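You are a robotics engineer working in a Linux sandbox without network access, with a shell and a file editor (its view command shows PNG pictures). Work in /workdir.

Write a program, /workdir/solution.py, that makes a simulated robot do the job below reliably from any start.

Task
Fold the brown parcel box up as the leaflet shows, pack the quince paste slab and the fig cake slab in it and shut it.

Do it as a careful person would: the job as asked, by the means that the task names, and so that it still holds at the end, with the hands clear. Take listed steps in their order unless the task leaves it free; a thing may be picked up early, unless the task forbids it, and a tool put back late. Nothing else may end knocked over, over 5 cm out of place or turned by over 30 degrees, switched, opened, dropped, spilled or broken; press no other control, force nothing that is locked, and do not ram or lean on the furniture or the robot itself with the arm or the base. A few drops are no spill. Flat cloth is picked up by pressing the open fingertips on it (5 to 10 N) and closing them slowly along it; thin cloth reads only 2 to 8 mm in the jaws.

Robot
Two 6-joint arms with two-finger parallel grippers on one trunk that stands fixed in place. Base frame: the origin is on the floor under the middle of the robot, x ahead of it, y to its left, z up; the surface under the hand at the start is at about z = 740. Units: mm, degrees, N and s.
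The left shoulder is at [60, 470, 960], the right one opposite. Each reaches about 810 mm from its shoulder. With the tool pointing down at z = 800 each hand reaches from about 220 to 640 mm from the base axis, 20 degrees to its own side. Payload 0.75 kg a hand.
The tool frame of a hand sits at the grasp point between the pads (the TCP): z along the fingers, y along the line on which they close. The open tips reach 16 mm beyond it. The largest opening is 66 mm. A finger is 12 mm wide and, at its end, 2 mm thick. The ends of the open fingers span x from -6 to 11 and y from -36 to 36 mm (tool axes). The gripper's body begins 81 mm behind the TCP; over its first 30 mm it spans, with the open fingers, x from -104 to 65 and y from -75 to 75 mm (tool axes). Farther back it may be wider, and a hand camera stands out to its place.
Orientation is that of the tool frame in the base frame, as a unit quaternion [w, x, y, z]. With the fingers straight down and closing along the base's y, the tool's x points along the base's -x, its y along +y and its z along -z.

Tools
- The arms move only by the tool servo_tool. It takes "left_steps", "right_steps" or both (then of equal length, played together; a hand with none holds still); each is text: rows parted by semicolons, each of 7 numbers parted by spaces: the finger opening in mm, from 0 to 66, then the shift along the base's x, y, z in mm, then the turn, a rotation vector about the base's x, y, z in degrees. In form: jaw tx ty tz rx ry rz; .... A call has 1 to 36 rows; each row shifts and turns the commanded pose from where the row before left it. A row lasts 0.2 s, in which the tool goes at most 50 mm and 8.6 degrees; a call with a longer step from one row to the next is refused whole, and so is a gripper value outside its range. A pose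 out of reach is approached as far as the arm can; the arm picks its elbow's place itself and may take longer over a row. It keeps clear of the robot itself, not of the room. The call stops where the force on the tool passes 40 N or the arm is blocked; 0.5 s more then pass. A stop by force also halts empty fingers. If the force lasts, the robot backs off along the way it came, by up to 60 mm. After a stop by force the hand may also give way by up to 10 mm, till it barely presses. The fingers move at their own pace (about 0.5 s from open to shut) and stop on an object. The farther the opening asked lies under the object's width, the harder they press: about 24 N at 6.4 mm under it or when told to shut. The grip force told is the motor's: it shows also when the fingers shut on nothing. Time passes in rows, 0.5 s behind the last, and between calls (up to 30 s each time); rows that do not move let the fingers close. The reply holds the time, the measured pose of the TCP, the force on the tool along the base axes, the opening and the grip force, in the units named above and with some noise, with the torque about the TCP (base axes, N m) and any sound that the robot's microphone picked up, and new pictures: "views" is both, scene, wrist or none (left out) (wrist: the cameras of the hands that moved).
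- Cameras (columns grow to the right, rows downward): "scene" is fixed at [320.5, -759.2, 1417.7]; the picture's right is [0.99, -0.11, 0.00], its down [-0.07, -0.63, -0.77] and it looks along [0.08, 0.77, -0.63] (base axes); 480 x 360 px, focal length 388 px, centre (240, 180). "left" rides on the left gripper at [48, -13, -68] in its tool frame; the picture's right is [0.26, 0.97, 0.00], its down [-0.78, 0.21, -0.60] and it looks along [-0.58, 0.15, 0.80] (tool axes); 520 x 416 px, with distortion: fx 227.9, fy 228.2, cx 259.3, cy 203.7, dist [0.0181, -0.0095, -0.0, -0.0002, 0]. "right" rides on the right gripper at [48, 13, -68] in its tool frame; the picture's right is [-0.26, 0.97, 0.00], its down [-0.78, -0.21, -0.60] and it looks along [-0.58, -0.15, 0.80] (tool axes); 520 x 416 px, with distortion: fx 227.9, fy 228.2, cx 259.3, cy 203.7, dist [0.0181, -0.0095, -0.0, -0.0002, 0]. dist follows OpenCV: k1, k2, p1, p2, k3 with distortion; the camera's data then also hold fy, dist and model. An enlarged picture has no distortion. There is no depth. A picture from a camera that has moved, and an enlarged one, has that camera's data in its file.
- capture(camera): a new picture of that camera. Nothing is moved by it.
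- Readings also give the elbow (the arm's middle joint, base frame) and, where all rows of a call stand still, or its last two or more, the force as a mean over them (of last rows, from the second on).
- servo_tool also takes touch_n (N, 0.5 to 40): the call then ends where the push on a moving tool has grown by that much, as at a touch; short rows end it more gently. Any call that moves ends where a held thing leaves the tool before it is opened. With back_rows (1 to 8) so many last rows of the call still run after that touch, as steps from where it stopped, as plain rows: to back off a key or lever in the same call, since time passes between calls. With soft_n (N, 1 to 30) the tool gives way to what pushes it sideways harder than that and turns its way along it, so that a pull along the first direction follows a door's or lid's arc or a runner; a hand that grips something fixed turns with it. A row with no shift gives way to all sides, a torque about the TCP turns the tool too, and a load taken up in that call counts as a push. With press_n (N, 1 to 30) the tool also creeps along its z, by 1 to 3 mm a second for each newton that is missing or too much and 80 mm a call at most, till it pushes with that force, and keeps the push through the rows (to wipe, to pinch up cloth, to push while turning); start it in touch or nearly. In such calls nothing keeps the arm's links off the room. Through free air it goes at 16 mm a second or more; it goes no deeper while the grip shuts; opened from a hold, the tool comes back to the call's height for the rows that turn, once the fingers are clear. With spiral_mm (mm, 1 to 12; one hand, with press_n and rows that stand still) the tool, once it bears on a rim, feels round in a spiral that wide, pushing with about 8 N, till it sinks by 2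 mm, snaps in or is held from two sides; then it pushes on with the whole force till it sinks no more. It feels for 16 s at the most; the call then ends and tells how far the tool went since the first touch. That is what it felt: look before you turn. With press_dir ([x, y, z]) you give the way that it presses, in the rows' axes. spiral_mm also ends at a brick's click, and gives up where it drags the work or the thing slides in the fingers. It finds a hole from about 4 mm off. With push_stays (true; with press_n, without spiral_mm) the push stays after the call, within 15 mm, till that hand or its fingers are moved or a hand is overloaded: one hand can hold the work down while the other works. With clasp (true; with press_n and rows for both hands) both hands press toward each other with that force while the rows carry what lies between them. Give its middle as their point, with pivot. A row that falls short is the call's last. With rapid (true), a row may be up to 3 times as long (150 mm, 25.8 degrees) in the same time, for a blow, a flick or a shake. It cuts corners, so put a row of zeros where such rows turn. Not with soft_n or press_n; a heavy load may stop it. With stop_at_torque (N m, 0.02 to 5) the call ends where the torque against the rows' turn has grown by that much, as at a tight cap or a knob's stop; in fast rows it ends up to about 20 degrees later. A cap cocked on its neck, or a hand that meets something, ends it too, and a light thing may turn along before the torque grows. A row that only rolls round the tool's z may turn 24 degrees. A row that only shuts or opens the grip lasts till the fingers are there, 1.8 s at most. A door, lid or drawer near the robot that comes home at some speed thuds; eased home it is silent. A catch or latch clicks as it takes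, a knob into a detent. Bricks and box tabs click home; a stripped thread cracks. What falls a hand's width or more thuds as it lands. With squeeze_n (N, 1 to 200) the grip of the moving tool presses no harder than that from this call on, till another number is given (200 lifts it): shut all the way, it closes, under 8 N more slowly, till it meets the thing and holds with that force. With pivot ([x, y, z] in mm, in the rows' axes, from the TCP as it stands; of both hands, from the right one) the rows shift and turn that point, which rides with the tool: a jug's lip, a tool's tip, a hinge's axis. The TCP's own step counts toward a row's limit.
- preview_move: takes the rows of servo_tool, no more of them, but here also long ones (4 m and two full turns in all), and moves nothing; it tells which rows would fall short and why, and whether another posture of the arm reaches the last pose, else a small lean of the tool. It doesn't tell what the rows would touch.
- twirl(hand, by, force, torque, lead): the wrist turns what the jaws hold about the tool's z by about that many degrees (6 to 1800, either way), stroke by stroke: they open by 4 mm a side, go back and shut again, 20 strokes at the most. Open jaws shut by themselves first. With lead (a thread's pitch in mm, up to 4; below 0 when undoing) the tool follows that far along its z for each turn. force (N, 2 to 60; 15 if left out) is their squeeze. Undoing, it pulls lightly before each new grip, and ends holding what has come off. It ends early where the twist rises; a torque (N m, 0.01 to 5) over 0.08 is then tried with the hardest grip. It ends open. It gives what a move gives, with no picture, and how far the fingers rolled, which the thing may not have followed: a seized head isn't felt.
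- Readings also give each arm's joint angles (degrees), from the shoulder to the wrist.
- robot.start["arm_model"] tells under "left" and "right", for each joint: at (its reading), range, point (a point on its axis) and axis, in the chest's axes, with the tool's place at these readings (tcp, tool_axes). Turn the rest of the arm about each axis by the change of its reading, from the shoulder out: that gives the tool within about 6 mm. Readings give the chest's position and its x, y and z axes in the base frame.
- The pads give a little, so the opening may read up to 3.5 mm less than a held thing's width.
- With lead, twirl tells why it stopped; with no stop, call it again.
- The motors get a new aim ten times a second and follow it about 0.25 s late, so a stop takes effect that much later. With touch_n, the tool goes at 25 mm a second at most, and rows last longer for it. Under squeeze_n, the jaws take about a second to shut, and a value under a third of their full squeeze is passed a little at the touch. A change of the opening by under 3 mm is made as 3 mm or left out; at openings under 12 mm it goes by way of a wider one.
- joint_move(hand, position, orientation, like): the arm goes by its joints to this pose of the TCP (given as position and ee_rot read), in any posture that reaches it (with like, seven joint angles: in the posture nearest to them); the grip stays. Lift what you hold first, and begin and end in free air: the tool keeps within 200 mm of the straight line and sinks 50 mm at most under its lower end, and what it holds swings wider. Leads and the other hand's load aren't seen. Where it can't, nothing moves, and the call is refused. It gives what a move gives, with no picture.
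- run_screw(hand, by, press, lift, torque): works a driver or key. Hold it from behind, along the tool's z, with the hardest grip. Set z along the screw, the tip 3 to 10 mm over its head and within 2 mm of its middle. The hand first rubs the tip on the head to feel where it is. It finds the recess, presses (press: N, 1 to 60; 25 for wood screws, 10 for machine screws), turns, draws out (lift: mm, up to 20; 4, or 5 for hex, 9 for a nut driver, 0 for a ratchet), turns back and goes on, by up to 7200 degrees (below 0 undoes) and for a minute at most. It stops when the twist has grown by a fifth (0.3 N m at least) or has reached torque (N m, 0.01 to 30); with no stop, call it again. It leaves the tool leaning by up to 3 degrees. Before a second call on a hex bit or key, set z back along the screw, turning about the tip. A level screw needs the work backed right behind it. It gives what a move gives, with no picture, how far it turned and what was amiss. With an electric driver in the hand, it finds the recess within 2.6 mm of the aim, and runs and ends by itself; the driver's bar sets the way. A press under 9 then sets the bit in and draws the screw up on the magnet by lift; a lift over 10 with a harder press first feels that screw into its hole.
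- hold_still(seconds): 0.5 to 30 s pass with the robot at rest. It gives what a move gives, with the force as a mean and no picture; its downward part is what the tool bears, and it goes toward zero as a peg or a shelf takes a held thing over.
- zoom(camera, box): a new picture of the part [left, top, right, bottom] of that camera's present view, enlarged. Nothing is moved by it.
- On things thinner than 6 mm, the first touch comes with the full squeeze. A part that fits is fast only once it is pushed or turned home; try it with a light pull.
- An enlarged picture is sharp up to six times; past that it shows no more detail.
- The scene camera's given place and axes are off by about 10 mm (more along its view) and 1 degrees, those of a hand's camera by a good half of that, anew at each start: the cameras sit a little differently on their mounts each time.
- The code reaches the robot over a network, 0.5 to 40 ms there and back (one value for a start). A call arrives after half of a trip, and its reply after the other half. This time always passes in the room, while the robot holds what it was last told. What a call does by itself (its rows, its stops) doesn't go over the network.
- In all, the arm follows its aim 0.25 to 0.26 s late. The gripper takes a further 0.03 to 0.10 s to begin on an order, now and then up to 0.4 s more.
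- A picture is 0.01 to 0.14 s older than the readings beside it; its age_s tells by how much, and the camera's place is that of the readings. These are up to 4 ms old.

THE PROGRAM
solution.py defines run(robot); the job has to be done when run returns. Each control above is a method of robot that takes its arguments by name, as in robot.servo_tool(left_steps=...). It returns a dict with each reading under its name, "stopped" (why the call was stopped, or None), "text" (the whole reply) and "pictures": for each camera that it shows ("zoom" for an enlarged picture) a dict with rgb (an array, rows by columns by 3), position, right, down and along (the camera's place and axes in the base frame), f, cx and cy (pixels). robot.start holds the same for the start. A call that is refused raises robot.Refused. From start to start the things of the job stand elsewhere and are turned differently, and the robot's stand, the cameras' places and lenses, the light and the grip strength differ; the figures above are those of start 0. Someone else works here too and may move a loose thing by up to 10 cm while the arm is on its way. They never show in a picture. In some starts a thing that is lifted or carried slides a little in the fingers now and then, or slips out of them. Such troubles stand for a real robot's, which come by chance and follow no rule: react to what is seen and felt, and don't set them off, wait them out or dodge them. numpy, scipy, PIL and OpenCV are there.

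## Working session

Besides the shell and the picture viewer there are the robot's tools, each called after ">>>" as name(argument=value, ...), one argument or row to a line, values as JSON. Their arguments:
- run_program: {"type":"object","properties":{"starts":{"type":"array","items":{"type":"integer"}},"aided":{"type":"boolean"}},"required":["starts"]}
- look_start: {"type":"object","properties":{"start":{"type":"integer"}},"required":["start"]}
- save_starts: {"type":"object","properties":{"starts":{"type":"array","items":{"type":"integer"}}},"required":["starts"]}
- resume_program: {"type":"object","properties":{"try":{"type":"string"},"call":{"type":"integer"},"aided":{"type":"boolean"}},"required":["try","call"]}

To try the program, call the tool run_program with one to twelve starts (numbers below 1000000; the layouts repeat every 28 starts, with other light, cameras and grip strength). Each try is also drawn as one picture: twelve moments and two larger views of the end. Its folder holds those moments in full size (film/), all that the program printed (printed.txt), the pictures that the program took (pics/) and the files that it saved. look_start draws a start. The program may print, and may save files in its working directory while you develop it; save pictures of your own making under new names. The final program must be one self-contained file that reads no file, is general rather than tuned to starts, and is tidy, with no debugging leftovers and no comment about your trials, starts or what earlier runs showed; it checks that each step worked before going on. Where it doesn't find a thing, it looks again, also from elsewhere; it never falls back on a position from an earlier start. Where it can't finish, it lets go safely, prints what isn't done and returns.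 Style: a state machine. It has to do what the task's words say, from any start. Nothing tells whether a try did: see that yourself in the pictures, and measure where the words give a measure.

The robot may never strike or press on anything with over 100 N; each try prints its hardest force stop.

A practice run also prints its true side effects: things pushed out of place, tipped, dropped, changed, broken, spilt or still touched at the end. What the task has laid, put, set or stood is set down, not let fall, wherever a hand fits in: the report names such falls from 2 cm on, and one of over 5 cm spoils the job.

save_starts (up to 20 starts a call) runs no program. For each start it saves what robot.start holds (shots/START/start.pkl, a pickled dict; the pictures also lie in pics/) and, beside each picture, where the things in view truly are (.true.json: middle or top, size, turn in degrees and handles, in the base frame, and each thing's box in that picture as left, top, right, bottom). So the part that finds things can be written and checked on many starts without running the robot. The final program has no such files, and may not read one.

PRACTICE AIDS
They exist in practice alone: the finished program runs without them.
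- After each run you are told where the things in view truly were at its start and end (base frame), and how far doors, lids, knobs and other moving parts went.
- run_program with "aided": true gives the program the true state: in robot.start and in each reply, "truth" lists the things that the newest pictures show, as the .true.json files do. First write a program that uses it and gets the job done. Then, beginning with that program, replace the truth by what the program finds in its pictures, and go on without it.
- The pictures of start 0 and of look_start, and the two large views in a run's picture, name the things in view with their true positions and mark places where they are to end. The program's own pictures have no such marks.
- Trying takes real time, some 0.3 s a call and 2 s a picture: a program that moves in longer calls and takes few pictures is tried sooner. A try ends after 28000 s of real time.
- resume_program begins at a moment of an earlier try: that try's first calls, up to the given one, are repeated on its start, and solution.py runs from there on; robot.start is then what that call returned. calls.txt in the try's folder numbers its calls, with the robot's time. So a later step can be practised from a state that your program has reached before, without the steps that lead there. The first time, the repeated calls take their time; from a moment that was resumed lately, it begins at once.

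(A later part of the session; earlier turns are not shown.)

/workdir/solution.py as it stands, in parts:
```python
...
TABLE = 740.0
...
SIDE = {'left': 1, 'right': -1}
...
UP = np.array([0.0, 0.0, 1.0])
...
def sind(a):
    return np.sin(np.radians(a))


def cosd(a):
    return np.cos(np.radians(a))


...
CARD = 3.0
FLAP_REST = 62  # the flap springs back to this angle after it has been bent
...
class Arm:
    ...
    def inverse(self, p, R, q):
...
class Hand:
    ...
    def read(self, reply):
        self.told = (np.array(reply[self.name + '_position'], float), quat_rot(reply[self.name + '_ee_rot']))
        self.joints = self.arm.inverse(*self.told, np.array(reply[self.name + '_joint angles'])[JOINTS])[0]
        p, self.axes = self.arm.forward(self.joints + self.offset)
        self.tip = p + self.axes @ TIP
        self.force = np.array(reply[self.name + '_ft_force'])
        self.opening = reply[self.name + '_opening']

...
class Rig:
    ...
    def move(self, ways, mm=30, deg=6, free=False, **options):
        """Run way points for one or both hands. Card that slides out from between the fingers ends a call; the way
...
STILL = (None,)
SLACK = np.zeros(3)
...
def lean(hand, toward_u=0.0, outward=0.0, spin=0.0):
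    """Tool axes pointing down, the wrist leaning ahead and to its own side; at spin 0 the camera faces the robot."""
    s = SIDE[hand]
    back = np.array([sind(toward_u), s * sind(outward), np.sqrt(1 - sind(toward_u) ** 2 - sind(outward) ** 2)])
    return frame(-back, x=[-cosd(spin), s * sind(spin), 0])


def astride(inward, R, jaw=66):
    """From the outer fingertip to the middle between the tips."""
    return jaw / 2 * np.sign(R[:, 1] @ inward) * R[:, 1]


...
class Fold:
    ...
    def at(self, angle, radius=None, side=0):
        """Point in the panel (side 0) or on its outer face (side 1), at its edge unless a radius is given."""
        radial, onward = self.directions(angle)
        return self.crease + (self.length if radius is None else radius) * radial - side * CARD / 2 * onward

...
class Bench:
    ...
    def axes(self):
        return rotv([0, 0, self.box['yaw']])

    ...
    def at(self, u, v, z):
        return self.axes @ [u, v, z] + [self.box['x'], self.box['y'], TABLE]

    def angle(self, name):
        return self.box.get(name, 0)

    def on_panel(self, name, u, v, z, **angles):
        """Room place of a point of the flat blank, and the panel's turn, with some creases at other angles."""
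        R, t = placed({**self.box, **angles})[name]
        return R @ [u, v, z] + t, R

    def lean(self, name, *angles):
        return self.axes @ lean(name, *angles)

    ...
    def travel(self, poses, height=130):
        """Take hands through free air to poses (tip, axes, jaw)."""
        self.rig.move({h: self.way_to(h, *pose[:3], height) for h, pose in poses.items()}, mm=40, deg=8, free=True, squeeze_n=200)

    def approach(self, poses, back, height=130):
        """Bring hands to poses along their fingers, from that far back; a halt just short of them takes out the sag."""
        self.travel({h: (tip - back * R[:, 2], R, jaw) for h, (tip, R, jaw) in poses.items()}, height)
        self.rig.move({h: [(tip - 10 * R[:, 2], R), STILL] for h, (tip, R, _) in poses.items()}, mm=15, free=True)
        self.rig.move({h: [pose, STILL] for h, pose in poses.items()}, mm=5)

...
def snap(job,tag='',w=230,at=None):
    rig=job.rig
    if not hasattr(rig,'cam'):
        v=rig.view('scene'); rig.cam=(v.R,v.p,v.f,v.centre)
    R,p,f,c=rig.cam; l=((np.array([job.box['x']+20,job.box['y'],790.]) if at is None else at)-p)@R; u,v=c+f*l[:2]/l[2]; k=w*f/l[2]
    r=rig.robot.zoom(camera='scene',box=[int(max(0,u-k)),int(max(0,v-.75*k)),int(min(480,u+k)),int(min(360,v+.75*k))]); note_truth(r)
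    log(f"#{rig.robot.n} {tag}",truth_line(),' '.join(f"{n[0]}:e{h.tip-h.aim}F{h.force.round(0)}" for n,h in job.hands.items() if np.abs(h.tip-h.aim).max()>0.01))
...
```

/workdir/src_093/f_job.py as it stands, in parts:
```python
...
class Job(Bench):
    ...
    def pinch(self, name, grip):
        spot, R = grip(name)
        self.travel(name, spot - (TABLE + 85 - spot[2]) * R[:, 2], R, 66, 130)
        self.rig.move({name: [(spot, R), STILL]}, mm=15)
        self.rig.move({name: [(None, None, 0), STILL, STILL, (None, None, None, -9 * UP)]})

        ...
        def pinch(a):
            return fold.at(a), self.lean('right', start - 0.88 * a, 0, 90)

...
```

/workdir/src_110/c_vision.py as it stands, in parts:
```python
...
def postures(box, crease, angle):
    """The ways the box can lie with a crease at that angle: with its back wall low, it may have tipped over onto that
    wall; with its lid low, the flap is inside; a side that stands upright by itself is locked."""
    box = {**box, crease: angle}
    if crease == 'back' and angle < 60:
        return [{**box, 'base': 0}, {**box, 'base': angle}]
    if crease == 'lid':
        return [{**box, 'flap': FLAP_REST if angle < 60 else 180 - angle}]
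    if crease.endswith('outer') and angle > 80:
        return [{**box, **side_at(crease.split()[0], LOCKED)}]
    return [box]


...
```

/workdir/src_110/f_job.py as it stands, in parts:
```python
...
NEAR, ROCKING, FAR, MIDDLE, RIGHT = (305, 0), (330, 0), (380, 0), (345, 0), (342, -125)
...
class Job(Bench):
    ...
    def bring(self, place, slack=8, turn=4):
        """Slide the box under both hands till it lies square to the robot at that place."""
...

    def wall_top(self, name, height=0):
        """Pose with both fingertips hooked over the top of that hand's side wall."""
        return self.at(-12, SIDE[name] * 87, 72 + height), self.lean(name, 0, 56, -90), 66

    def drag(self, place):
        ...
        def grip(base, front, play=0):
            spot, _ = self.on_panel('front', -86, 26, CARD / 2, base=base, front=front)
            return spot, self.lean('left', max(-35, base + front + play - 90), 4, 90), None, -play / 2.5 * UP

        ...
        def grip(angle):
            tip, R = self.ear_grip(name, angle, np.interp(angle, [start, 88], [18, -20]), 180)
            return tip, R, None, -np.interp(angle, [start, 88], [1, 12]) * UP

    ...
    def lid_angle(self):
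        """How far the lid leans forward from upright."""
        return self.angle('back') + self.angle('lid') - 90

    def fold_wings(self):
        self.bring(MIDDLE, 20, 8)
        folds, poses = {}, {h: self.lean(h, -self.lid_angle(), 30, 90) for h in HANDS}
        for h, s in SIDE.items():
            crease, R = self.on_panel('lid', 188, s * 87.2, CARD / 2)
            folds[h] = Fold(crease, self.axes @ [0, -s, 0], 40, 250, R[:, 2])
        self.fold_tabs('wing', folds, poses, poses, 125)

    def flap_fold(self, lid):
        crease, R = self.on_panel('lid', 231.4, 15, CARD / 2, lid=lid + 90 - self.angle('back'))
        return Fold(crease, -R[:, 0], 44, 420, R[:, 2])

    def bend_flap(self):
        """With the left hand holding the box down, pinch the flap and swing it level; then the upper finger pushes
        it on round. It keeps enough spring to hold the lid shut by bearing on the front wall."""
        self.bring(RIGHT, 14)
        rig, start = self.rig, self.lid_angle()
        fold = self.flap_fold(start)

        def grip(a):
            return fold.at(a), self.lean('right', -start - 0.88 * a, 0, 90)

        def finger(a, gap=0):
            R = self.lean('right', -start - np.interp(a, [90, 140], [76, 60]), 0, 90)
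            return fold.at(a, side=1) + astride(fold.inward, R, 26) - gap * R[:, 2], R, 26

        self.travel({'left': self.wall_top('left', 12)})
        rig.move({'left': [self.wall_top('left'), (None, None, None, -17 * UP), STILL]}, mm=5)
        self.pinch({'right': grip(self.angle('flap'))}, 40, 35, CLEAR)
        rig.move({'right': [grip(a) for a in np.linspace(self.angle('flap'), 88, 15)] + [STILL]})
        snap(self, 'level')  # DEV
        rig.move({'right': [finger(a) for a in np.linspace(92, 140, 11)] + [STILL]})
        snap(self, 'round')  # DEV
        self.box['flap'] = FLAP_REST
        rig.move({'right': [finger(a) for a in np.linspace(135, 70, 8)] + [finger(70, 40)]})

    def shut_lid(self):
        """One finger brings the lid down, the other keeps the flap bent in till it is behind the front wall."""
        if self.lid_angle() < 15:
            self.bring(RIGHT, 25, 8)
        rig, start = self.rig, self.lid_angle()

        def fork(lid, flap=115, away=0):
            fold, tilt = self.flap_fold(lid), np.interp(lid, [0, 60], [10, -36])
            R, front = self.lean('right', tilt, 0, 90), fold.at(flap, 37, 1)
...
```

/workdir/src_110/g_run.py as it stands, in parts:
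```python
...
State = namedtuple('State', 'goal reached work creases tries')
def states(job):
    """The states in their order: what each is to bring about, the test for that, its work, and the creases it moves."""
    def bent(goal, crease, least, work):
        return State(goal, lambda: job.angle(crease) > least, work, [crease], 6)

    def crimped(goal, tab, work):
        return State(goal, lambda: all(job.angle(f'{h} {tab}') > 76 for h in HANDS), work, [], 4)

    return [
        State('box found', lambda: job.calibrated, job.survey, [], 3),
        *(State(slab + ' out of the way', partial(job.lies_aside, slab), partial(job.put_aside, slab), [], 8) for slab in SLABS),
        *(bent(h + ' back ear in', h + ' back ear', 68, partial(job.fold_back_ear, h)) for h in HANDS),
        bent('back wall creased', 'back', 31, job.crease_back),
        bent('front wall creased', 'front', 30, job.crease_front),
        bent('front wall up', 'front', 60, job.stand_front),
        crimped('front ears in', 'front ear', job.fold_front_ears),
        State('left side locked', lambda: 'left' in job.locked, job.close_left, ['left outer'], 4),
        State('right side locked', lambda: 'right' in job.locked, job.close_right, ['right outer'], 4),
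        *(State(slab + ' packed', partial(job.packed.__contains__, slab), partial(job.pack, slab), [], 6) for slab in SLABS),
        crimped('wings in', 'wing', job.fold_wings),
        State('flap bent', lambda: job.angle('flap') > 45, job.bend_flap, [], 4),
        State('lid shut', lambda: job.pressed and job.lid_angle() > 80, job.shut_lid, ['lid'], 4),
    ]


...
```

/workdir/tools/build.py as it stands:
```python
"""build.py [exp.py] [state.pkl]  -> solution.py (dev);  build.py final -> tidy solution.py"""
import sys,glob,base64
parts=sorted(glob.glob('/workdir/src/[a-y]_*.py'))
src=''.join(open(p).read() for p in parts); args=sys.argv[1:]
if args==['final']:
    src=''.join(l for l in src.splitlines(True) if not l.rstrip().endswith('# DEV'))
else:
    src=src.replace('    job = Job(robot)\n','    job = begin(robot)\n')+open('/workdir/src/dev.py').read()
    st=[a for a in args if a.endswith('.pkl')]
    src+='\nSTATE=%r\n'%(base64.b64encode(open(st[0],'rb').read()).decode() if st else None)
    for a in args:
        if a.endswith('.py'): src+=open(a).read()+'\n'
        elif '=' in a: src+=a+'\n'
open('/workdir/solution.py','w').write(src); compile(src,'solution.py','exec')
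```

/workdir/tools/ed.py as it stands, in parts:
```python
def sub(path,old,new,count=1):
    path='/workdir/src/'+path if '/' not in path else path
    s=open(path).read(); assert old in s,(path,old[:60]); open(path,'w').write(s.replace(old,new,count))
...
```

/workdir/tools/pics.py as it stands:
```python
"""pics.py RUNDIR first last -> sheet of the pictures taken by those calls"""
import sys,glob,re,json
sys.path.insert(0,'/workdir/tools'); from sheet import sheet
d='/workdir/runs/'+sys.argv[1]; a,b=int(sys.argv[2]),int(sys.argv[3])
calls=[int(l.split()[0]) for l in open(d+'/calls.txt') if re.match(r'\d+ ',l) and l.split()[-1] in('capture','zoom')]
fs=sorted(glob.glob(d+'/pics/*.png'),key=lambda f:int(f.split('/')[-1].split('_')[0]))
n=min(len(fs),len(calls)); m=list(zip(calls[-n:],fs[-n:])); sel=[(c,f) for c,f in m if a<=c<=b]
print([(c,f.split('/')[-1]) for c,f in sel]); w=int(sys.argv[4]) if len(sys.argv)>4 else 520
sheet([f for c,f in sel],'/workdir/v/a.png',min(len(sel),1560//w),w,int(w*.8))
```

```bash
cd /workdir && cat > /tmp/e.py <<'EOF'
exec(open('tools/ed.py').read())
f='src/f_job.py'
sub(f,'''    def wall_top(self, name, height=0):
        """Pose with both fingertips hooked over the top of that hand's side wall."""
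        return self.at(-12, SIDE[name] * 87, 72 + height), self.lean(name, 0, 56, -90), 66
''','''    def wall_top(self, name, height, hook=5):
        """Pose with both fingertips on top of that hand's side wall, hooked that far over it."""
        return self.at(-12, SIDE[name] * (92 - hook), 72 + height), self.lean(name, 0, 56, -90), 66
''')
sub(f,'''        self.travel({'left': self.wall_top('left', 12)})
        rig.move({'left': [self.wall_top('left'), (None, None, None, -17 * UP), STILL]}, mm=5)
        self.pinch({'right': grip(self.angle('flap'))}''','''        self.hold_box(5)
        self.pinch({'right': grip(self.angle('flap'))}''')
sub(f,'''    def fold_wings(self):
''','''    def tucked(self):
        return self.lid_angle() > 56 and self.angle('flap') > 80

    def fold_wings(self):
''')
sub(f,'''    def bend_flap(self):
        """With the left hand holding the box down, pinch the flap and swing it level; then the upper finger pushes
        it on round. It keeps enough spring to hold the lid shut by bearing on the front wall."""
''','''    def hold_box(self, hook):
        self.travel({'left': self.wall_top('left', 12, hook)})
        self.rig.move({'left': [self.wall_top('left', 0, hook), (None, None, None, -17 * UP), STILL]}, mm=5)

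    def raise_lid(self):
        """Put a finger in between the flap and the right wing, and swing the lid so far back that it stays upright."""
        R = self.lean('right', 0, 60, 90)

        def hook(lid, depth, away=0):
            return self.flap_fold(lid).at(85, depth) + self.axes @ [0, -83, -10] - away * R[:, 2], R, 0

        start = self.lid_angle()
        self.hold_box(0)
        self.approach({'right': hook(start, 34)}, 45, 200)
        snap(self, 'hooked')  # DEV
        self.rig.move({'right': [hook(a, 8) for a in np.linspace(start, -16, 12)] + [STILL]}, mm=10)
        snap(self, 'back')  # DEV
        self.rig.move({'right': [hook(0, 20), hook(10, 34), hook(10, 34, 50)]}, mm=10)

    def bend_flap(self):
        """Pinch the flap and swing it level; then the upper finger pushes it on round. It keeps enough spring to hold
        the lid shut by bearing on the front wall."""
''')
s=open(f).read(); i=s.index('    def shut_lid(self):')
s=s[:i]+'''    def tuck_flap(self):
        """One finger brings the lid down, the other keeps the flap bent in till it is behind the front wall."""
        self.bring(RIGHT, 25, 8)
        rig, start, left = self.rig, self.lid_angle(), self.hands['left']

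        def fork(lid, flap=115, away=0):
            fold, tilt = self.flap_fold(lid), np.interp(lid, [0, 60], [10, -36])
            R, front = self.lean('right', tilt, 0, 90), fold.at(flap, 37, 1)
            jaw = ((front - fold.crease) @ fold.up + CARD / 2) / cosd(lid + tilt) + np.interp(flap, [95, 115], [16, 0])
            return front - astride(fold.up, R, jaw) - away * R[:, 2], R, jaw, self.axes @ [4 * sind(lid), 0, (70 - flap) / 8]

        self.hold_box(0)
        self.travel({'right': fork(start, 70, 35)}, 238)
        rig.move({'right': [fork(start, 70, 10), STILL]}, mm=8, free=True)
        rig.move({'right': [fork(start, a) for a in range(70, 116, 5)] + [STILL]}, mm=8)
        snap(self, 'fork')  # DEV
        rig.move({'right': [fork(a) for a in np.linspace(start, 60, 13)] + [STILL]})
        snap(self, '60')  # DEV
        rig.move({'left': [(None, None, None, SLACK), (left.aim - 40 * left.R[:, 2],)]}, mm=10)

    def shut_lid(self):
        """Tuck the flap in if it is out, and press the lid home."""
        tucked = self.tucked()

        def press(lid, force):
            stage = 90 if tucked else lid
            tilt, jaw = np.interp(stage, [62, 84], [-36, 2]), np.interp(stage, [70, 78], [38, 66])
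            R, spot = self.lean('right', tilt, 0, 90), self.on_panel('lid', 201, 15, 0, lid=lid + 90 - self.angle('back'))[0]
            return spot + astride(-self.axes[:, 0], R, jaw), R, jaw, -force * UP

        start = max(62, self.lid_angle())
        if tucked:
            self.travel({'right': press(start - 15, 0)}, 160)
        else:
            self.tuck_flap()
        self.rig.move({'right': [press(a, 6) for a in np.linspace(start, 90, 15)] + [press(90, 9), STILL]})
        self.box.update(lid=180 - self.angle('back'), flap=90)
        snap(self, 'pressed')  # DEV
        self.pressed = self.hands['right'].tip[2] < TABLE + 73


'''
open(f,'w').write(s)
sub('src/c_vision.py','''        return [{**box, 'flap': FLAP_REST if angle < 60 else 180 - angle}]
''','''        return [{**box, 'flap': flap} for flap, possible in ((FLAP_REST, angle < 76), (180 - angle, angle > 58)) if possible]
''')
sub('src/c_vision.py','with its lid low, the flap is inside;','with its lid low, the flap may be inside;')
sub('src/g_run.py','''        State('flap bent',''','''        State('lid upright', lambda: job.lid_angle() < 22 or job.tucked(), job.raise_lid, ['lid'], 4),
        State('flap bent',''')
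EOF
python3 /tmp/e.py && python3 tools/build.py runs/110_start59/state_404_lid_shut.pkl MAXTRY=2 && cat > /tmp/r.py <<'EOF'
import pickle,sys
G={}; exec(open('/workdir/solution.py').read(),G)
import numpy as np
d,hands,arms,rigd,T,n=pickle.load(open('/workdir/runs/110_start59/state_404_lid_shut.pkl','rb'))
a=G['Arm'].__new__(G['Arm']); a.__dict__.update(arms['right'])
job=G['Job'].__new__(G['Job']); job.__dict__.update(d)
print(a.range)
for out in (50,60,70):
  for spin in (-90,0,90):
    R=job.lean('right',0,out,spin); q=hands['right']['q']; s=''
    for lid in (52,20,-16):
        tip=job.flap_fold(lid).at(85,8)+job.axes@[0,-83,-10]
        q,m=a.inverse(tip-R@G['TIP'],R,q); s+=f' {q.round(0)} {m:.0f}'
    print(out,spin,s)
EOF
python3 /tmp/r.py
```

```text
[[-175.  175.]
 [-104.   70.]
 [   2.  178.]
 [-175.  175.]
 [-105.  126.]
 [-175.  175.]]
50 -90  [ 24.  10. 137.  83.  45.  45.] 0 [ 21.   9. 126.  70.  49.  60.] 0 [ 17.  18. 111.  64.  55.  66.] 0
50 0  [ 24.  10. 136.  82.  45. -43.] 0 [ 21.   9. 125.  70.  50. -29.] 0 [ 17.  18. 110.  63.  55. -23.] 0
50 90  [  25.    9.  136.   82.   44. -133.] 0 [  22.    9.  125.   70.   49. -118.] 0 [  18.   17.  110.   63.   55. -112.] 0
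60 -90  [ 20.  15. 139.  94.  54.  30.] 0 [ 17.  13. 129.  83.  56.  45.] 0 [ 14.  21. 114.  76.  60.  53.] 0
60 0  [ 20.  15. 138.  93.  54. -59.] 0 [ 17.  13. 128.  82.  56. -44.] 0 [ 14.  21. 113.  76.  60. -36.] 0
60 90  [  21.   14.  139.   94.   54. -148.] 0 [  18.   12.  129.   82.   56. -133.] 0 [  15.   20.  113.   76.   60. -125.] 0
70 -90  [ 17.  22. 140. 100.  66.  19.] 0 [ 14.  19. 130.  92.  65.  33.] 0 [ 12.  25. 115.  86.  67.  43.] 0
70 0  [ 17.  22. 139. 100.  66. -70.] 0 [ 14.  18. 130.  91.  65. -56.] 0 [ 12.  25. 114.  85.  67. -46.] 0
70 90  [  17.   21.  140.  100.   65. -160.] 0 [  15.   17.  130.   92.   65. -145.] 0 [  12.   24.  115.   86.   67. -136.] 0
```

```bash
cd /workdir && sed -i "s/R = self.lean('right', 0, 60, 90)/R = self.lean('right', 0, 60, 0)/" src/f_job.py && python3 tools/build.py runs/110_start59/state_404_lid_shut.pkl MAXTRY=2
```

```text
(no output)
```

>>> resume_program(
  try="110_start59",
  call=404,
  aided=true,
)

```text
start 59: the program ran to its end; ended at 788 s after 38 calls; force stops 0; side effects: none; picture: runs/113_start59/film.png
truly, at the start (base frame, mm): brown parcel box middle [338.0, -7.0, 741.0], turned -56.0 degrees; quince paste slab middle [312.0, 343.0, 750.0], turned 80.0 degrees; brown parcel box inside top [342.0, -5.0, 743.0], turned -56.0 degrees; fig cake slab middle [529.0, -360.0, 750.0], turned -68.0 degrees; brown parcel box left back ear middle [345.0, 141.0, 741.0], turned to 0.0 degrees (shut 90.0, open 0.0); brown parcel box left outer wall middle [266.0, 102.0, 741.0], turned to -0.0 degrees (shut 90.0, open 0.0); brown parcel box left wall top middle [246.0, 132.0, 741.0], turned to 0.0 degrees (shut 90.0, open 0.0); brown parcel box right front ear middle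 [331.0, -156.0, 741.0], turned to -0.0 degrees (shut 90.0, open 0.0); brown parcel box back wall middle [413.0, 42.0, 741.0], turned to -0.0 degrees (shut 90.0, open 0.0); brown parcel box left lid wing middle [424.0, 183.0, 741.0], turned to 0.0 degrees (shut 90.0, open 0.0); brown parcel box left inner wall middle [227.0, 161.0, 741.0], turned to 0.0 degrees (shut 90.0, open 0.0); brown parcel box right outer wall middle [411.0, -116.0, 741.0], turned to -0.0 degrees (shut 90.0, open 0.0); brown parcel box front wall middle [264.0, -56.0, 741.0], turned to 0.0 degrees (shut 90.0, open 0.0); brown parcel box lid middle [485.0, 90.0, 741.0], turned to -0.0 degrees (shut 90.0, open 0.0); brown parcel box right wall top middle [430.0, -146.0, 741.0], turned to 0.0 degrees (shut 90.0, open 0.0); brown parcel box left front ear middle [199.0, 45.0, 741.0], turned to -0.0 degrees (shut 90.0, open 0.0)
truly, at the end (base frame, mm): quince paste slab middle [347.0, -90.0, 753.0], turned 2.0 degrees; fig cake slab middle [344.0, -164.0, 753.0], turned -1.0 degrees; brown parcel box left wall top middle [347.0, -30.0, 806.0], turned to 93.7 degrees (shut 90.0, open 0.0); brown parcel box right wall top middle [348.0, -220.0, 807.0], turned to 83.0 degrees (shut 90.0, open 0.0); brown parcel box right lid wing middle [347.0, -213.0, 790.0], turned to 88.9 degrees (shut 90.0, open 0.0); brown parcel box left lid wing middle [346.0, -42.0, 791.0], turned to 99.1 degrees (shut 90.0, open 0.0); brown parcel box left outer wall middle [347.0, -27.0, 774.0], turned to 89.6 degrees (shut 90.0, open 0.0); brown parcel box right outer wall middle [348.0, -224.0, 774.0], turned to 89.6 degrees (shut 90.0, open 0.0); brown parcel box right inner wall middle [347.0, -217.0, 775.0], turned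 to 96.3 degrees (shut 90.0, open 0.0); brown parcel box lid middle [350.0, -125.0, 814.0], turned to 82.5 degrees (shut 90.0, open 0.0); brown parcel box tuck flap middle [295.0, -125.0, 793.0], turned to 96.0 degrees (shut 90.0, open 0.0); brown parcel box front wall middle [291.0, -125.0, 774.0], turned to 90.0 degrees (shut 90.0, open 0.0); brown parcel box back wall middle [404.0, -125.0, 774.0], turned to 89.4 degrees (shut 90.0, open 0.0)
truly, parts that move: brown parcel box left back ear turns from 90 (shut) to 0 (open) degrees: 0 at the start, 0 to 90 on the way, 89.5 at the end; brown parcel box left outer wall turns from 90 (shut) to 0 (open) degrees: -0 at the start, -0 to 90.3 on the way, 89.6 at the end; brown parcel box left wall top turns from 90 (shut) to 0 (open) degrees: 0 at the start, 0 to 94.9 on the way, 93.7 at the end; brown parcel box right front ear turns from 90 (shut) to 0 (open) degrees: -0 at the start, -0 to -0 on the way, -0 at the end; brown parcel box back wall turns from 90 (shut) to 0 (open) degrees: -0 at the start, -0 to 91.2 on the way, 89.4 at the end; brown parcel box left lid wing turns from 90 (shut) to 0 (open) degrees: 0 at the start, 0 to 99.3 on the way, 99.1 at the end; brown parcel box left inner wall turns from 90 (shut) to 0 (open) degrees: 0 at the start, 0 to 85.7 on the way, 85.7 at the end; brown parcel box right outer wall turns from 90 (shut) to 0 (open) degrees: -0 at the start, -0 to 89.6 on the way, 89.6 at the end
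DEV STOP lid shut
```

```bash
cd /workdir && cat runs/113_start59/log.txt runs/113_start59/printed.txt | cut -c1-220; python3 tools/pics.py 113_start59 405 1000 300
```

```text
== #404 t=710 lid upright 1
#410 hooked T[348,-125,741 y-1 t0] back=91 flap=51 front=91 lbe=90 li=86 lo=90 lt=94 lw=99 lid=51 rbe=90 ri=96 ro=90 rt=83 rw=92 q(-0.6,36,3) f(-3.3,-38,-1) l:e[ 1.2  1.3 -1.6]F[ 1. -2. 21.] r:e[1.2 0.5 0.3]F[-4. -3.  4.
#412 back T[348,-125,742 y-1 t0] back=88 lfe=90 lid=-19 rw=87 q(-0.6,36,3) f(-3.3,-38,0) l:e[ 1.1  1.3 -1.6]F[ 2. -0. 19.] r:e[ 0.6 -0.2 -3.5]F[-8. -3.  2.]
  look#418 781 x=349.7/348.0 y=-121.2/-125.0 yaw=-0.4/-1.0 flap=61.3/51.0~2 lt=80.5/93.7~2 li=98.0/85.7~2 lfe=93.3/90.0~2 lw=95.4/99.1~2 rt=80.3/83.0~2 rfe=93.0~2 rw=90.5/86.3~2 lid=-1.1/-1.4   q(-0.6,36,3) f(-3.3,-38,0)
== #418 t=738 lid shut 1
#424 fork T[348,-125,741 y-1 t0] back=88 flap=115 lfe=90 li=86 lt=94 lw=99 lid=10 rt=83 rw=86 q(-0.6,36,3) f(-3.3,-38,0) l:e[ 0.3  2.1 -1.8]F[ 3. -3. 22.] r:e[-5.4  0.3 -4.2]F[2. 4. 8.]
#426 60 T[348,-125,741 y-1 t0] back=90 lid=65 rw=88 q(-0.6,36,3) f(-3.3,-38,0) l:e[ 0.2  2.1 -1.8]F[ 2. -2. 22.] r:e[-0.8 -3.7 -7.5]F[-1.  1.  5.]
HIGH#428 right [-0. -9. 34.] [ 0.  0. -9.] [ 299. -111.  819.] shut_lid attempt
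#429 pressed T[347,-125,741 y0 t0] flap=96 lid=82 q(0.0,35,2) f(-3.0,-39,-1) l:e[-0.2  0.9 -3.2]F[ 4. -6. -6.] r:e[ 5.  -5.3  9.6]F[-0. -9. 34.]
  look#434 846 x=349.0/347.0 y=-122.1/-125.0 yaw=0.4/0.0 flap=93.6/97.2 lt=80.3/93.7~2 li=98.0/85.7~2 lfe=93.3~2 lw=95.3/99.1~2 rt=80.3/83.0~2   q(0.0,35,2) f(-3.0,-39,-1)
== #434 t=772 lid shut 2
HIGH#436 right [ 0. -5. 35.] [ 0.  0. -9.] [ 298. -109.  819.] shut_lid attempt
#437 pressed T[347,-125,741 y0 t0] back=88 li=86 lt=94 lw=99 lid=84 rt=83 q(0.0,35,2) f(-3.0,-39,-1) l:e[-0.1  0.1 -0.9]F[ 1. -0.  4.] r:e[ 6.3 -1.8 10. ]F[ 0. -5. 35.]
  look#442 790 x=349.0/347.0 y=-121.9/-125.0 yaw=0.5/0.0 lt=80.0/93.7~2 li=98.0/85.7~2 lw=95.2/99.1~2 rt=80.0/83.0~2   q(0.0,35,2) f(-3.0,-39,-1)
== #442 t=788 lid shut 3
DEV STOP lid shut
[(410, '460_zoom.png'), (412, '463_zoom.png'), (416, '467_left.png'), (417, '468_right.png'), (418, '469_zoom.png'), (424, '475_zoom.png'), (426, '477_zoom.png'), (429, '480_zoom.png'), (432, '484_left.png'), (433, '485_right.png'), (434, '486_zoom.png'), (437, '489_zoom.png'), (440, '492_left.png'), (441, '493_right.png'), (442, '494_zoom.png')]
```

View /workdir/v/a.png

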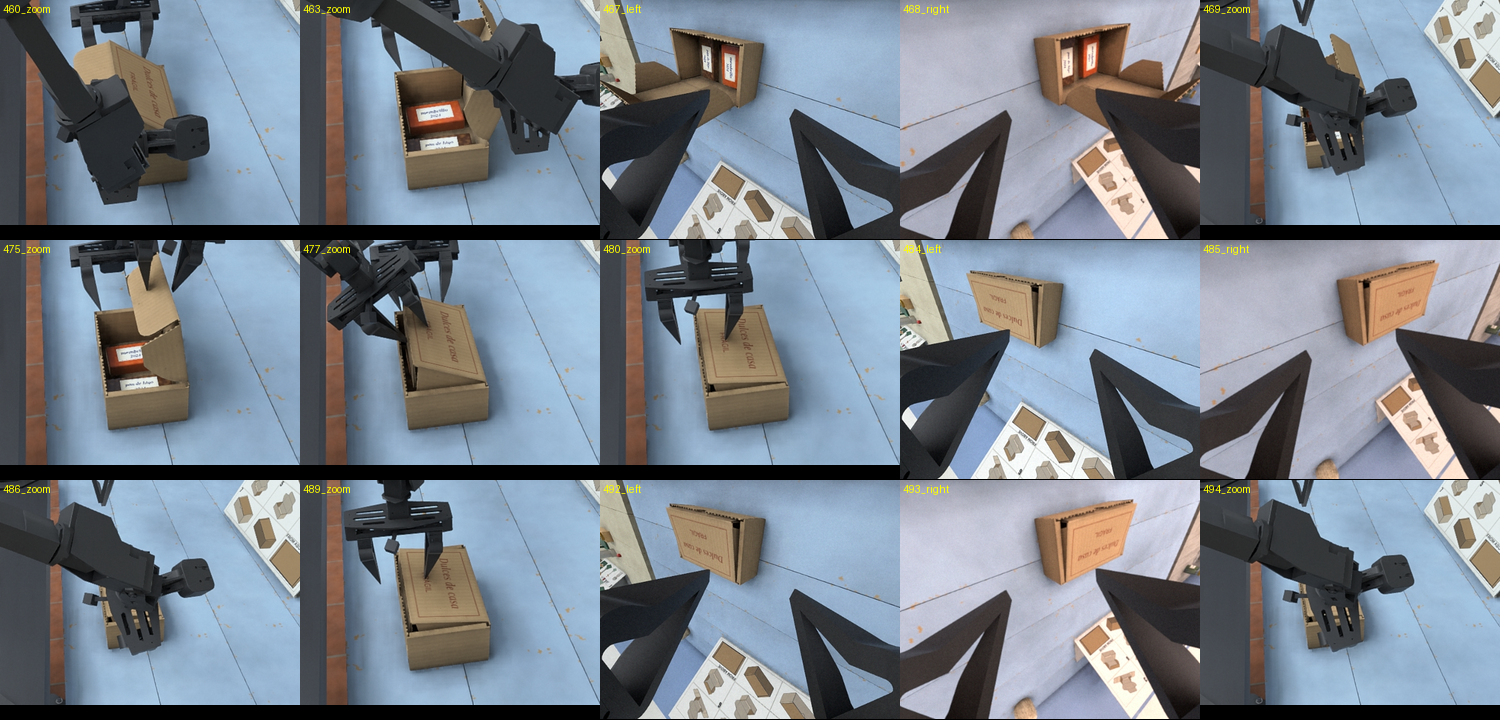

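```bash
cd /workdir && sed -i "s/np.linspace(start, -16, 12)/np.linspace(start, -8, 12)/" src/f_job.py; grep HIGH runs/110_*/log.txt | cut -c6-150; sed -n '/== #16 /,/== #3[0-9] /p' runs/110_start52/log.txt | cut -c1-250 | head -20; python3 tools/summ.py 110 52 'fig cake slab packed' | cut -c1-250;  python3 tools/summ.py 110 58 'fig cake slab packed' | cut -c1-250
```

```text
110_start29/log.txt:HIGH#151 right [ 2.  2. 32.] [  0.   0. -18.] [410. -16. 747.] hold stand_front
110_start29/log.txt:HIGH#152 right [ 2.  3. 31.] [  0.   0. -18.] [410. -16. 747.] travel fold_over
110_start29/log.txt:HIGH#153 right [ 3.  2. 31.] [  0.   0. -18.] [410. -16. 747.] fold_over stand_front
110_start29/log.txt:HIGH#155 right [ 0.  1. 33.] [ -1.  -0. -18.] [410. -16. 747.] work fold_over
110_start29/log.txt:HIGH#157 right [-1. -1. 33.] [  0.   0. -18.] [410. -16. 747.] work fold_over
110_start29/log.txt:HIGH#228 right [-13.  -2.  31.] [  0.   0. -20.] [333. -68. 804.] brace close_left
110_start52/log.txt:HIGH#146 right [ 3.  2. 31.] [  0.   0. -18.] [408. -15. 745.] work fold_over
110_start55/log.txt:HIGH#56 right [ -7. -18.  26.] [  1.   4. -13.] [ 306. -129.  743.] drag bring
110_start55/log.txt:HIGH#226 right [-13.  -3.  33.] [  0.   0. -20.] [337. -67. 803.] brace close_left
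110_start57/log.txt:HIGH#149 right [ 2.  2. 32.] [ -1.  -0. -18.] [409. -15. 746.] work fold_over
110_start57/log.txt:HIGH#151 right [ 2.  1. 32.] [  0.   0. -18.] [408. -15. 747.] work fold_over
110_start57/log.txt:HIGH#238 right [-9. -1. 31.] [  0.   0. -20.] [348. -70. 797.] roll_side close_left
110_start58/log.txt:HIGH#128 right [ 5.  4. 31.] [  0.   0. -18.] [411. -17. 744.] hold stand_front
110_start58/log.txt:HIGH#129 right [ 6.  5. 30.] [  0.   0. -18.] [411. -17. 744.] travel fold_over
110_start58/log.txt:HIGH#130 right [ 7.  5. 31.] [  0.   0. -18.] [411. -17. 744.] fold_over stand_front
110_start58/log.txt:HIGH#131 right [ 6.  5. 31.] [  0.   0. -18.] [411. -17. 744.] work fold_over
110_start59/log.txt:HIGH#158 right [ 3.  2. 32.] [  0.   0. -18.] [411. -14. 745.] work fold_over
110_start59/log.txt:HIGH#398 right [ -4. -10.  30.] [ 0.  0. -9.] [ 286. -108.  811.] shut_lid attempt
110_start60/log.txt:HIGH#35 left [-17.  19.  32.] [  4.  -3. -13.] [300. 131. 743.] drag bring
110_start60/log.txt:HIGH#134 right [ 0. -1. 34.] [  0.   0. -18.] [405. -15. 744.] work fold_over
110_start60/log.txt:HIGH#205 right [-12.  -2.  32.] [  0.   0. -20.] [339. -70. 802.] brace close_left
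== #16 t=27 quince paste slab out of the way 1
   slab {'quince paste slab': array([352. , 309. ,  45.9])} [347.0, 306.0, 750.0] -134.0
#22 gripped [ 0.7 -1.  -1.1] [0. 0. 2.] [-4. -5. -2.] 50.0 T[321,7,741 y-12 t0] 
   MOVED qui [348 306 751] [348 305 767] -134.0 0
   MOVED qui [348 305 767] [404 393 750] -147.0 0
NOTE#24 stopped in row 8 (left hand): the held thing left the tool; the commanded pose is now the  []
HITCH the quince paste slab is not in the fingers
  look#31 561 x=326.1/321.0 y=9.4/7.0 yaw=-12.0/-12.0  
== #31 t=51 fig cake slab out of the way 1
== #315 t=532 fig cake slab packed 1
   slab {'fig cake slab': array([421.6, -410.8, 150.1])} [416.0, -412.0, 750.0] -30.0
#321 gripped [1.9 0.1 0.3] [-4 -2 1] [5 -5 2] 43.9 T[338,0,741 y1 t0] front=89 lfe=90 q(10.6,32,0)
NOTE#323 stopped in row 1 (right hand): the held thing left the tool; the commanded pose is now the []
HITCH the fig cake slab is not in the fingers
  look#329 660 x=342.9/338.0 y=2.4/0.0 yaw=0.7/1.0 front=86.9/89.4 lfe=92.5/89.9~2 q(10.6,32,0)
== #329 t=556 fig cake slab packed 2
   slab {'fig cake slab': array([422.1, -409.8, 150 ])} [417.0, -411.0, 750.0] -30.0
#335 gripped [-1.1 -0.1 -0.4] [-1 -1 4] [6 -6 3] 43.9 T[338,0,741 y1 t0] front=89 lfe=90 q(10.6,32,0)
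   MOVED fig [417 -412 750] [416 -412 767] -29.0 0
   MOVED fig [416 -412 767] [411 -390 750] -28.0 0
NOTE#337 stopped in row 7 (right hand): the held thing left the tool; the commanded pose is now the []
HITCH the fig cake slab is not in the fingers
  look#343 673 x=342.9/338.0 y=2.4/0.0 yaw=0.7/1.0 lfe=92.5/89.9~2 q(10.6,32,0)
== #343 t=581 fig cake slab packed 3
   slab {'fig cake slab': array([415.8, -389 , 151.4])} [411.0, -390.0, 750.0] -28.0
#349 gripped [-1.6 0.1 -1.4] [-2 -1 2] [-4 2 -2] 43.9 T[338,0,741 y1 t0] front=89 lfe=90 q(10.6,32,0)
   MOVED fig [410 -391 750] [410 -392 767] -28.0 0
   MOVED fig [410 -392 767] [337 -231 768] 1.0 1
   in hand [2 -0.3 0 ] 0.8371831774711609
   MOVED fig [337 -231 768] [341 -38 829] 1.0 1
   MOVED fig [341 -38 829] [341 -38 770] 1.0 1
#357 down [-0.7 -3.4 -1.2] [0 2 4] [-2 2 -2] 43.9 T[343,0,741 y3 t0] rfe=90 q(10.7,31,0) f(3.0,-39,-2)
   lies [352.6 -38.1 1 ] {'quince paste slab', 'fig cake slab'} [348.0, -41.0, 753.0]
  look#363 727 x=347.4/342.0 y=-0.1/-3.0 yaw=2.4/3.0 front=86.6/89.5 lfe=92.6/89.9~2 rfe=92.7/89.5~2 q(11.7,32,0) f(4.0,-38,-2)
== #296 t=506 fig cake slab packed 1
   slab {'fig cake slab': array([419.2, -409.7, 150.5])} [415.0, -409.0, 750.0] -30.0
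#302 gripped [2.7 0.4 -1 ] [-6 -2 1] [3 -5 0] 43.7 T[344,0,741 y0 t0] front=89 lfe=90 q(11.0,31,0)
   MOVED fig [416 -408 750] [415 -408 767] -30.0 0
   MOVED fig [415 -408 767] [389 -356 750] -21.0 0
NOTE#304 stopped in row 8 (right hand): the held thing left the tool; the commanded pose is now the []
HITCH the fig cake slab is not in the fingers
  look#310 686 x=344.4/344.0 y=-0.7/0.0 yaw=0.8/0.0 lfe=92.6/89.9~2 q(11.0,31,0)
== #310 t=531 fig cake slab packed 2
   slab {'fig cake slab': array([392.4, -356.7, 159.4])} [389.0, -356.0, 750.0] -21.0
#316 gripped [0.1 2.2 -0.9] [-3 -1 1] [5 -5 2] 44.1 T[344,0,741 y0 t0] lfe=90 q(11.0,31,0)
   MOVED fig [389 -355 750] [390 -356 769] -22.0 1
   MOVED fig [390 -356 769] [334 -233 763] -1.0 1
   in hand [0 0 0] 761.113433211223
   MOVED fig [334 -233 763] [347 -40 824] 0.0 1
   MOVED fig [347 -40 824] [346 -37 768] 0.0 0
#324 down [0.4 -2.1 0.4] [0 0 6] [6 -6 1] 44.1 T[352,-1,741 y2 t0] front=89 rfe=90 q(10.1,32,0) f(2.7,-38,-3)
   lies [356 -41 0.3] {'fig cake slab', 'quince paste slab'} [356.0, -41.0, 753.0]
  look#330 680 x=351.4/351.0 y=-3.9/-4.0 yaw=3.1/2.0 lfe=92.7/89.9~2 rfe=92.8/89.5~2 q(11.1,33,0) f(3.7,-37,-3)
```

```bash
cd /workdir && python3 tools/build.py MAXTRY=3 && python3 tools/dry.py 0 3 2>&1 | tail -8
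```

```text
The box is folded, packed and shut.
0 4063 rows 265 calls
The box is folded, packed and shut.
3 4093 rows 265 calls
```

>>> run_program(
  starts=[59,62,63,64,65,66,67,68,69,70,71,72],
  aided=true,
)

```text
start 59: the program ran to its end; ended at 724 s after 409 calls; force stops 0; side effects: none; picture: runs/114_start59/film.png
truly, at the start (base frame, mm): brown parcel box middle [338.0, -7.0, 741.0], turned -56.0 degrees; quince paste slab middle [312.0, 343.0, 750.0], turned 80.0 degrees; brown parcel box inside top [342.0, -5.0, 743.0], turned -56.0 degrees; fig cake slab middle [529.0, -360.0, 750.0], turned -68.0 degrees; brown parcel box left back ear middle [345.0, 141.0, 741.0], turned to 0.0 degrees (shut 90.0, open 0.0); brown parcel box left outer wall middle [266.0, 102.0, 741.0], turned to -0.0 degrees (shut 90.0, open 0.0); brown parcel box left wall top middle [246.0, 132.0, 741.0], turned to 0.0 degrees (shut 90.0, open 0.0); brown parcel box right front ear middle [331.0, -156.0, 741.0], turned to -0.0 degrees (shut 90.0, open 0.0); brown parcel box back wall middle [413.0, 42.0, 741.0], turned to -0.0 degrees (shut 90.0, open 0.0); brown parcel box left lid wing middle [424.0, 183.0, 741.0], turned to 0.0 degrees (shut 90.0, open 0.0); brown parcel box left inner wall middle [227.0, 161.0, 741.0], turned to 0.0 degrees (shut 90.0, open 0.0); brown parcel box right outer wall middle [411.0, -116.0, 741.0], turned to -0.0 degrees (shut 90.0, open 0.0); brown parcel box front wall middle [264.0, -56.0, 741.0], turned to 0.0 degrees (shut 90.0, open 0.0); brown parcel box lid middle [485.0, 90.0, 741.0], turned to -0.0 degrees (shut 90.0, open 0.0); brown parcel box right wall top middle [430.0, -146.0, 741.0], turned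 to 0.0 degrees (shut 90.0, open 0.0); brown parcel box left front ear middle [199.0, 45.0, 741.0], turned to -0.0 degrees (shut 90.0, open 0.0)
truly, at the end (base frame, mm): brown parcel box left wall top middle [341.0, -18.0, 806.0], turned to 94.0 degrees (shut 90.0, open 0.0); brown parcel box right wall top middle [343.0, -208.0, 807.0], turned to 81.8 degrees (shut 90.0, open 0.0); brown parcel box left outer wall middle [341.0, -14.0, 774.0], turned to 89.6 degrees (shut 90.0, open 0.0); brown parcel box right outer wall middle [343.0, -211.0, 774.0], turned to 89.6 degrees (shut 90.0, open 0.0); brown parcel box left lid wing middle [343.0, -29.0, 780.0], turned to 98.7 degrees (shut 90.0, open 0.0); brown parcel box left inner wall middle [341.0, -21.0, 774.0], turned to 85.3 degrees (shut 90.0, open 0.0); brown parcel box right lid wing middle [345.0, -198.0, 780.0], turned to 93.4 degrees (shut 90.0, open 0.0); brown parcel box right inner wall middle [343.0, -204.0, 775.0], turned to 97.5 degrees (shut 90.0, open 0.0); brown parcel box lid middle [343.0, -113.0, 804.0], turned to 91.5 degrees (shut 90.0, open 0.0); brown parcel box front wall middle [285.0, -113.0, 774.0], turned to 89.3 degrees (shut 90.0, open 0.0); brown parcel box tuck flap middle [288.0, -113.0, 773.0], turned to 88.1 degrees (shut 90.0, open 0.0); brown parcel box back wall middle [398.0, -112.0, 774.0], turned to 91.0 degrees (shut 90.0, open 0.0)
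truly, parts that move: brown parcel box left back ear turns from 90 (shut) to 0 (open) degrees: 0 at the start, 0 to 172 on the way, 89.5 at the end; brown parcel box left outer wall turns from 90 (shut) to 0 (open) degrees: -0 at the start, -0 to 90.4 on the way, 89.6 at the end; brown parcel box left wall top turns from 90 (shut) to 0 (open) degrees: 0 at the start, 0 to 98.4 on the way, 94 at the end; brown parcel box right front ear turns from 90 (shut) to 0 (open) degrees: -0 at the start, -19.4 to 172 on the way, 89.5 at the end; brown parcel box back wall turns from 90 (shut) to 0 (open) degrees: -0 at the start, -0 to 92.4 on the way, 91 at the end; brown parcel box left lid wing turns from 90 (shut) to 0 (open) degrees: 0 at the start, 0 to 172 on the way, 98.7 at the end; brown parcel box left inner wall turns from 90 (shut) to 0 (open) degrees: 0 at the start, 0 to 111.7 on the way, 85.3 at the end; brown parcel box right outer wall turns from 90 (shut) to 0 (open) degrees: -0 at the start, -3.3 to 90.4 on the way, 89.6 at the end
The box is folded, packed and shut.

start 62: the program ran to its end; ended at 718 s after 406 calls; force stops 0; side effects: none; picture: runs/114_start62/film.png
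truly, at the start (base frame, mm): brown parcel box middle [361.0, 84.0, 741.0], turned -63.0 degrees; quince paste slab middle [330.0, 416.0, 750.0], turned 62.0 degrees; brown parcel box inside top [365.0, 86.0, 743.0], turned -63.0 degrees; fig cake slab middle [541.0, -249.0, 750.0], turned -46.0 degrees; brown parcel box left back ear middle [385.0, 231.0, 741.0], turned to 0.0 degrees (shut 90.0, open 0.0); brown parcel box left outer wall middle [301.0, 201.0, 741.0], turned to -0.0 degrees (shut 90.0, open 0.0); brown parcel box left lid wing middle [468.0, 264.0, 741.0], turned to 0.0 degrees (shut 90.0, open 0.0); brown parcel box left wall top middle [285.0, 233.0, 741.0], turned to 0.0 degrees (shut 90.0, open 0.0); brown parcel box back wall middle [440.0, 125.0, 741.0], turned to -0.0 degrees (shut 90.0, open 0.0); brown parcel box left inner wall middle [269.0, 264.0, 741.0], turned to 0.0 degrees (shut 90.0, open 0.0); brown parcel box lid middle [518.0, 165.0, 741.0], turned to -0.0 degrees (shut 90.0, open 0.0); brown parcel box left front ear middle [228.0, 152.0, 741.0], turned to -0.0 degrees (shut 90.0, open 0.0); brown parcel box front wall middle [282.0, 44.0, 741.0], turned to 0.0 degrees (shut 90.0, open 0.0); brown parcel box tuck flap middle [593.0, 203.0, 741.0], turned to -0.0 degrees (shut 90.0, open 0.0); brown parcel box right back ear middle [494.0, 17.0, 741.0], turned to 0.0 degrees (shut 90.0, open 0.0); brown parcel box right front ear middle [338.0, -62.0, 741.0], turned to -0.0 degrees (shut 90.0, open 0.0)
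truly, at the end (base frame, mm): brown parcel box left wall top middle [339.0, -27.0, 806.0], turned to 93.6 degrees (shut 90.0, open 0.0); brown parcel box right wall top middle [344.0, -217.0, 807.0], turned to 85.6 degrees (shut 90.0, open 0.0); brown parcel box left outer wall middle [339.0, -23.0, 774.0], turned to 89.6 degrees (shut 90.0, open 0.0); brown parcel box left lid wing middle [341.0, -38.0, 780.0], turned to 98.2 degrees (shut 90.0, open 0.0); brown parcel box left inner wall middle [339.0, -30.0, 774.0], turned to 85.8 degrees (shut 90.0, open 0.0); brown parcel box right outer wall middle [344.0, -220.0, 774.0], turned to 89.6 degrees (shut 90.0, open 0.0); brown parcel box right lid wing middle [345.0, -207.0, 780.0], turned to 94.4 degrees (shut 90.0, open 0.0); brown parcel box right inner wall middle [344.0, -213.0, 775.0], turned to 93.7 degrees (shut 90.0, open 0.0); brown parcel box lid middle [342.0, -122.0, 804.0], turned to 91.2 degrees (shut 90.0, open 0.0); brown parcel box front wall middle [285.0, -123.0, 774.0], turned to 89.2 degrees (shut 90.0, open 0.0); brown parcel box tuck flap middle [288.0, -123.0, 773.0], turned to 88.4 degrees (shut 90.0, open 0.0); brown parcel box back wall middle [398.0, -120.0, 774.0], turned to 91.2 degrees (shut 90.0, open 0.0)
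truly, parts that move: brown parcel box left back ear turns from 90 (shut) to 0 (open) degrees: 0 at the start, 0 to 172 on the way, 89.5 at the end; brown parcel box left outer wall turns from 90 (shut) to 0 (open) degrees: -0 at the start, -0 to 90.4 on the way, 89.6 at the end; brown parcel box left lid wing turns from 90 (shut) to 0 (open) degrees: 0 at the start, -0.5 to 172 on the way, 98.2 at the end; brown parcel box left wall top turns from 90 (shut) to 0 (open) degrees: 0 at the start, 0 to 98.2 on the way, 93.6 at the end; brown parcel box back wall turns from 90 (shut) to 0 (open) degrees: -0 at the start, -0 to 92.4 on the way, 91.2 at the end; brown parcel box left inner wall turns from 90 (shut) to 0 (open) degrees: 0 at the start, 0 to 106.4 on the way, 85.8 at the end; brown parcel box lid turns from 90 (shut) to 0 (open) degrees: -0 at the start, -1.6 to 91.2 on the way, 91.2 at the end; brown parcel box left front ear turns from 90 (shut) to 0 (open) degrees: -0 at the start, -14.7 to 172 on the way, 89.5 at the end
The box is folded, packed and shut.

start 63: the program ran to its end; ended at 686 s after 387 calls; force stops 0; side effects: none; picture: runs/114_start63/film.png
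truly, at the start (base frame, mm): brown parcel box middle [337.0, -35.0, 741.0], turned -89.0 degrees; quince paste slab middle [382.0, 311.0, 750.0], turned 140.0 degrees; brown parcel box inside top [341.0, -35.0, 743.0], turned -89.0 degrees; fig cake slab middle [461.0, -475.0, 750.0], turned -164.0 degrees; brown parcel box left outer wall middle [335.0, 96.0, 741.0], turned to -0.0 degrees (shut 90.0, open 0.0); brown parcel box right wall top middle [339.0, -202.0, 741.0], turned to 0.0 degrees (shut 90.0, open 0.0); brown parcel box right inner wall middle [340.0, -237.0, 741.0], turned to 0.0 degrees (shut 90.0, open 0.0); brown parcel box right outer wall middle [339.0, -166.0, 741.0], turned to -0.0 degrees (shut 90.0, open 0.0); brown parcel box left wall top middle [335.0, 132.0, 741.0], turned to 0.0 degrees (shut 90.0, open 0.0); brown parcel box left back ear middle [423.0, 86.0, 741.0], turned to 0.0 degrees (shut 90.0, open 0.0); brown parcel box right back ear middle [426.0, -154.0, 741.0], turned to 0.0 degrees (shut 90.0, open 0.0); brown parcel box left front ear middle [248.0, 84.0, 741.0], turned to -0.0 degrees (shut 90.0, open 0.0); brown parcel box left inner wall middle [334.0, 167.0, 741.0], turned to 0.0 degrees (shut 90.0, open 0.0); brown parcel box back wall middle [426.0, -34.0, 741.0], turned to -0.0 degrees (shut 90.0, open 0.0); brown parcel box right front ear middle [251.0, -156.0, 741.0], turned to -0.0 degrees (shut 90.0, open 0.0); brown parcel box front wall middle [248.0, -36.0, 741.0], turned to 0.0 degrees (shut 90.0, open 0.0)
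truly, at the end (base frame, mm): brown parcel box left wall top middle [332.0, -19.0, 806.0], turned to 93.8 degrees (shut 90.0, open 0.0); brown parcel box right wall top middle [337.0, -209.0, 807.0], turned to 82.4 degrees (shut 90.0, open 0.0); brown parcel box left outer wall middle [332.0, -15.0, 774.0], turned to 89.6 degrees (shut 90.0, open 0.0); brown parcel box right outer wall middle [337.0, -212.0, 774.0], turned to 89.6 degrees (shut 90.0, open 0.0); brown parcel box left lid wing middle [333.0, -31.0, 781.0], turned to 99.5 degrees (shut 90.0, open 0.0); brown parcel box left inner wall middle [332.0, -23.0, 774.0], turned to 85.6 degrees (shut 90.0, open 0.0); brown parcel box right lid wing middle [337.0, -199.0, 780.0], turned to 93.4 degrees (shut 90.0, open 0.0); brown parcel box right inner wall middle [336.0, -205.0, 775.0], turned to 96.9 degrees (shut 90.0, open 0.0); brown parcel box lid middle [334.0, -114.0, 804.0], turned to 91.3 degrees (shut 90.0, open 0.0); brown parcel box front wall middle [277.0, -115.0, 774.0], turned to 89.3 degrees (shut 90.0, open 0.0); brown parcel box tuck flap middle [280.0, -115.0, 773.0], turned to 88.3 degrees (shut 90.0, open 0.0); brown parcel box back wall middle [390.0, -113.0, 774.0], turned to 91.1 degrees (shut 90.0, open 0.0)
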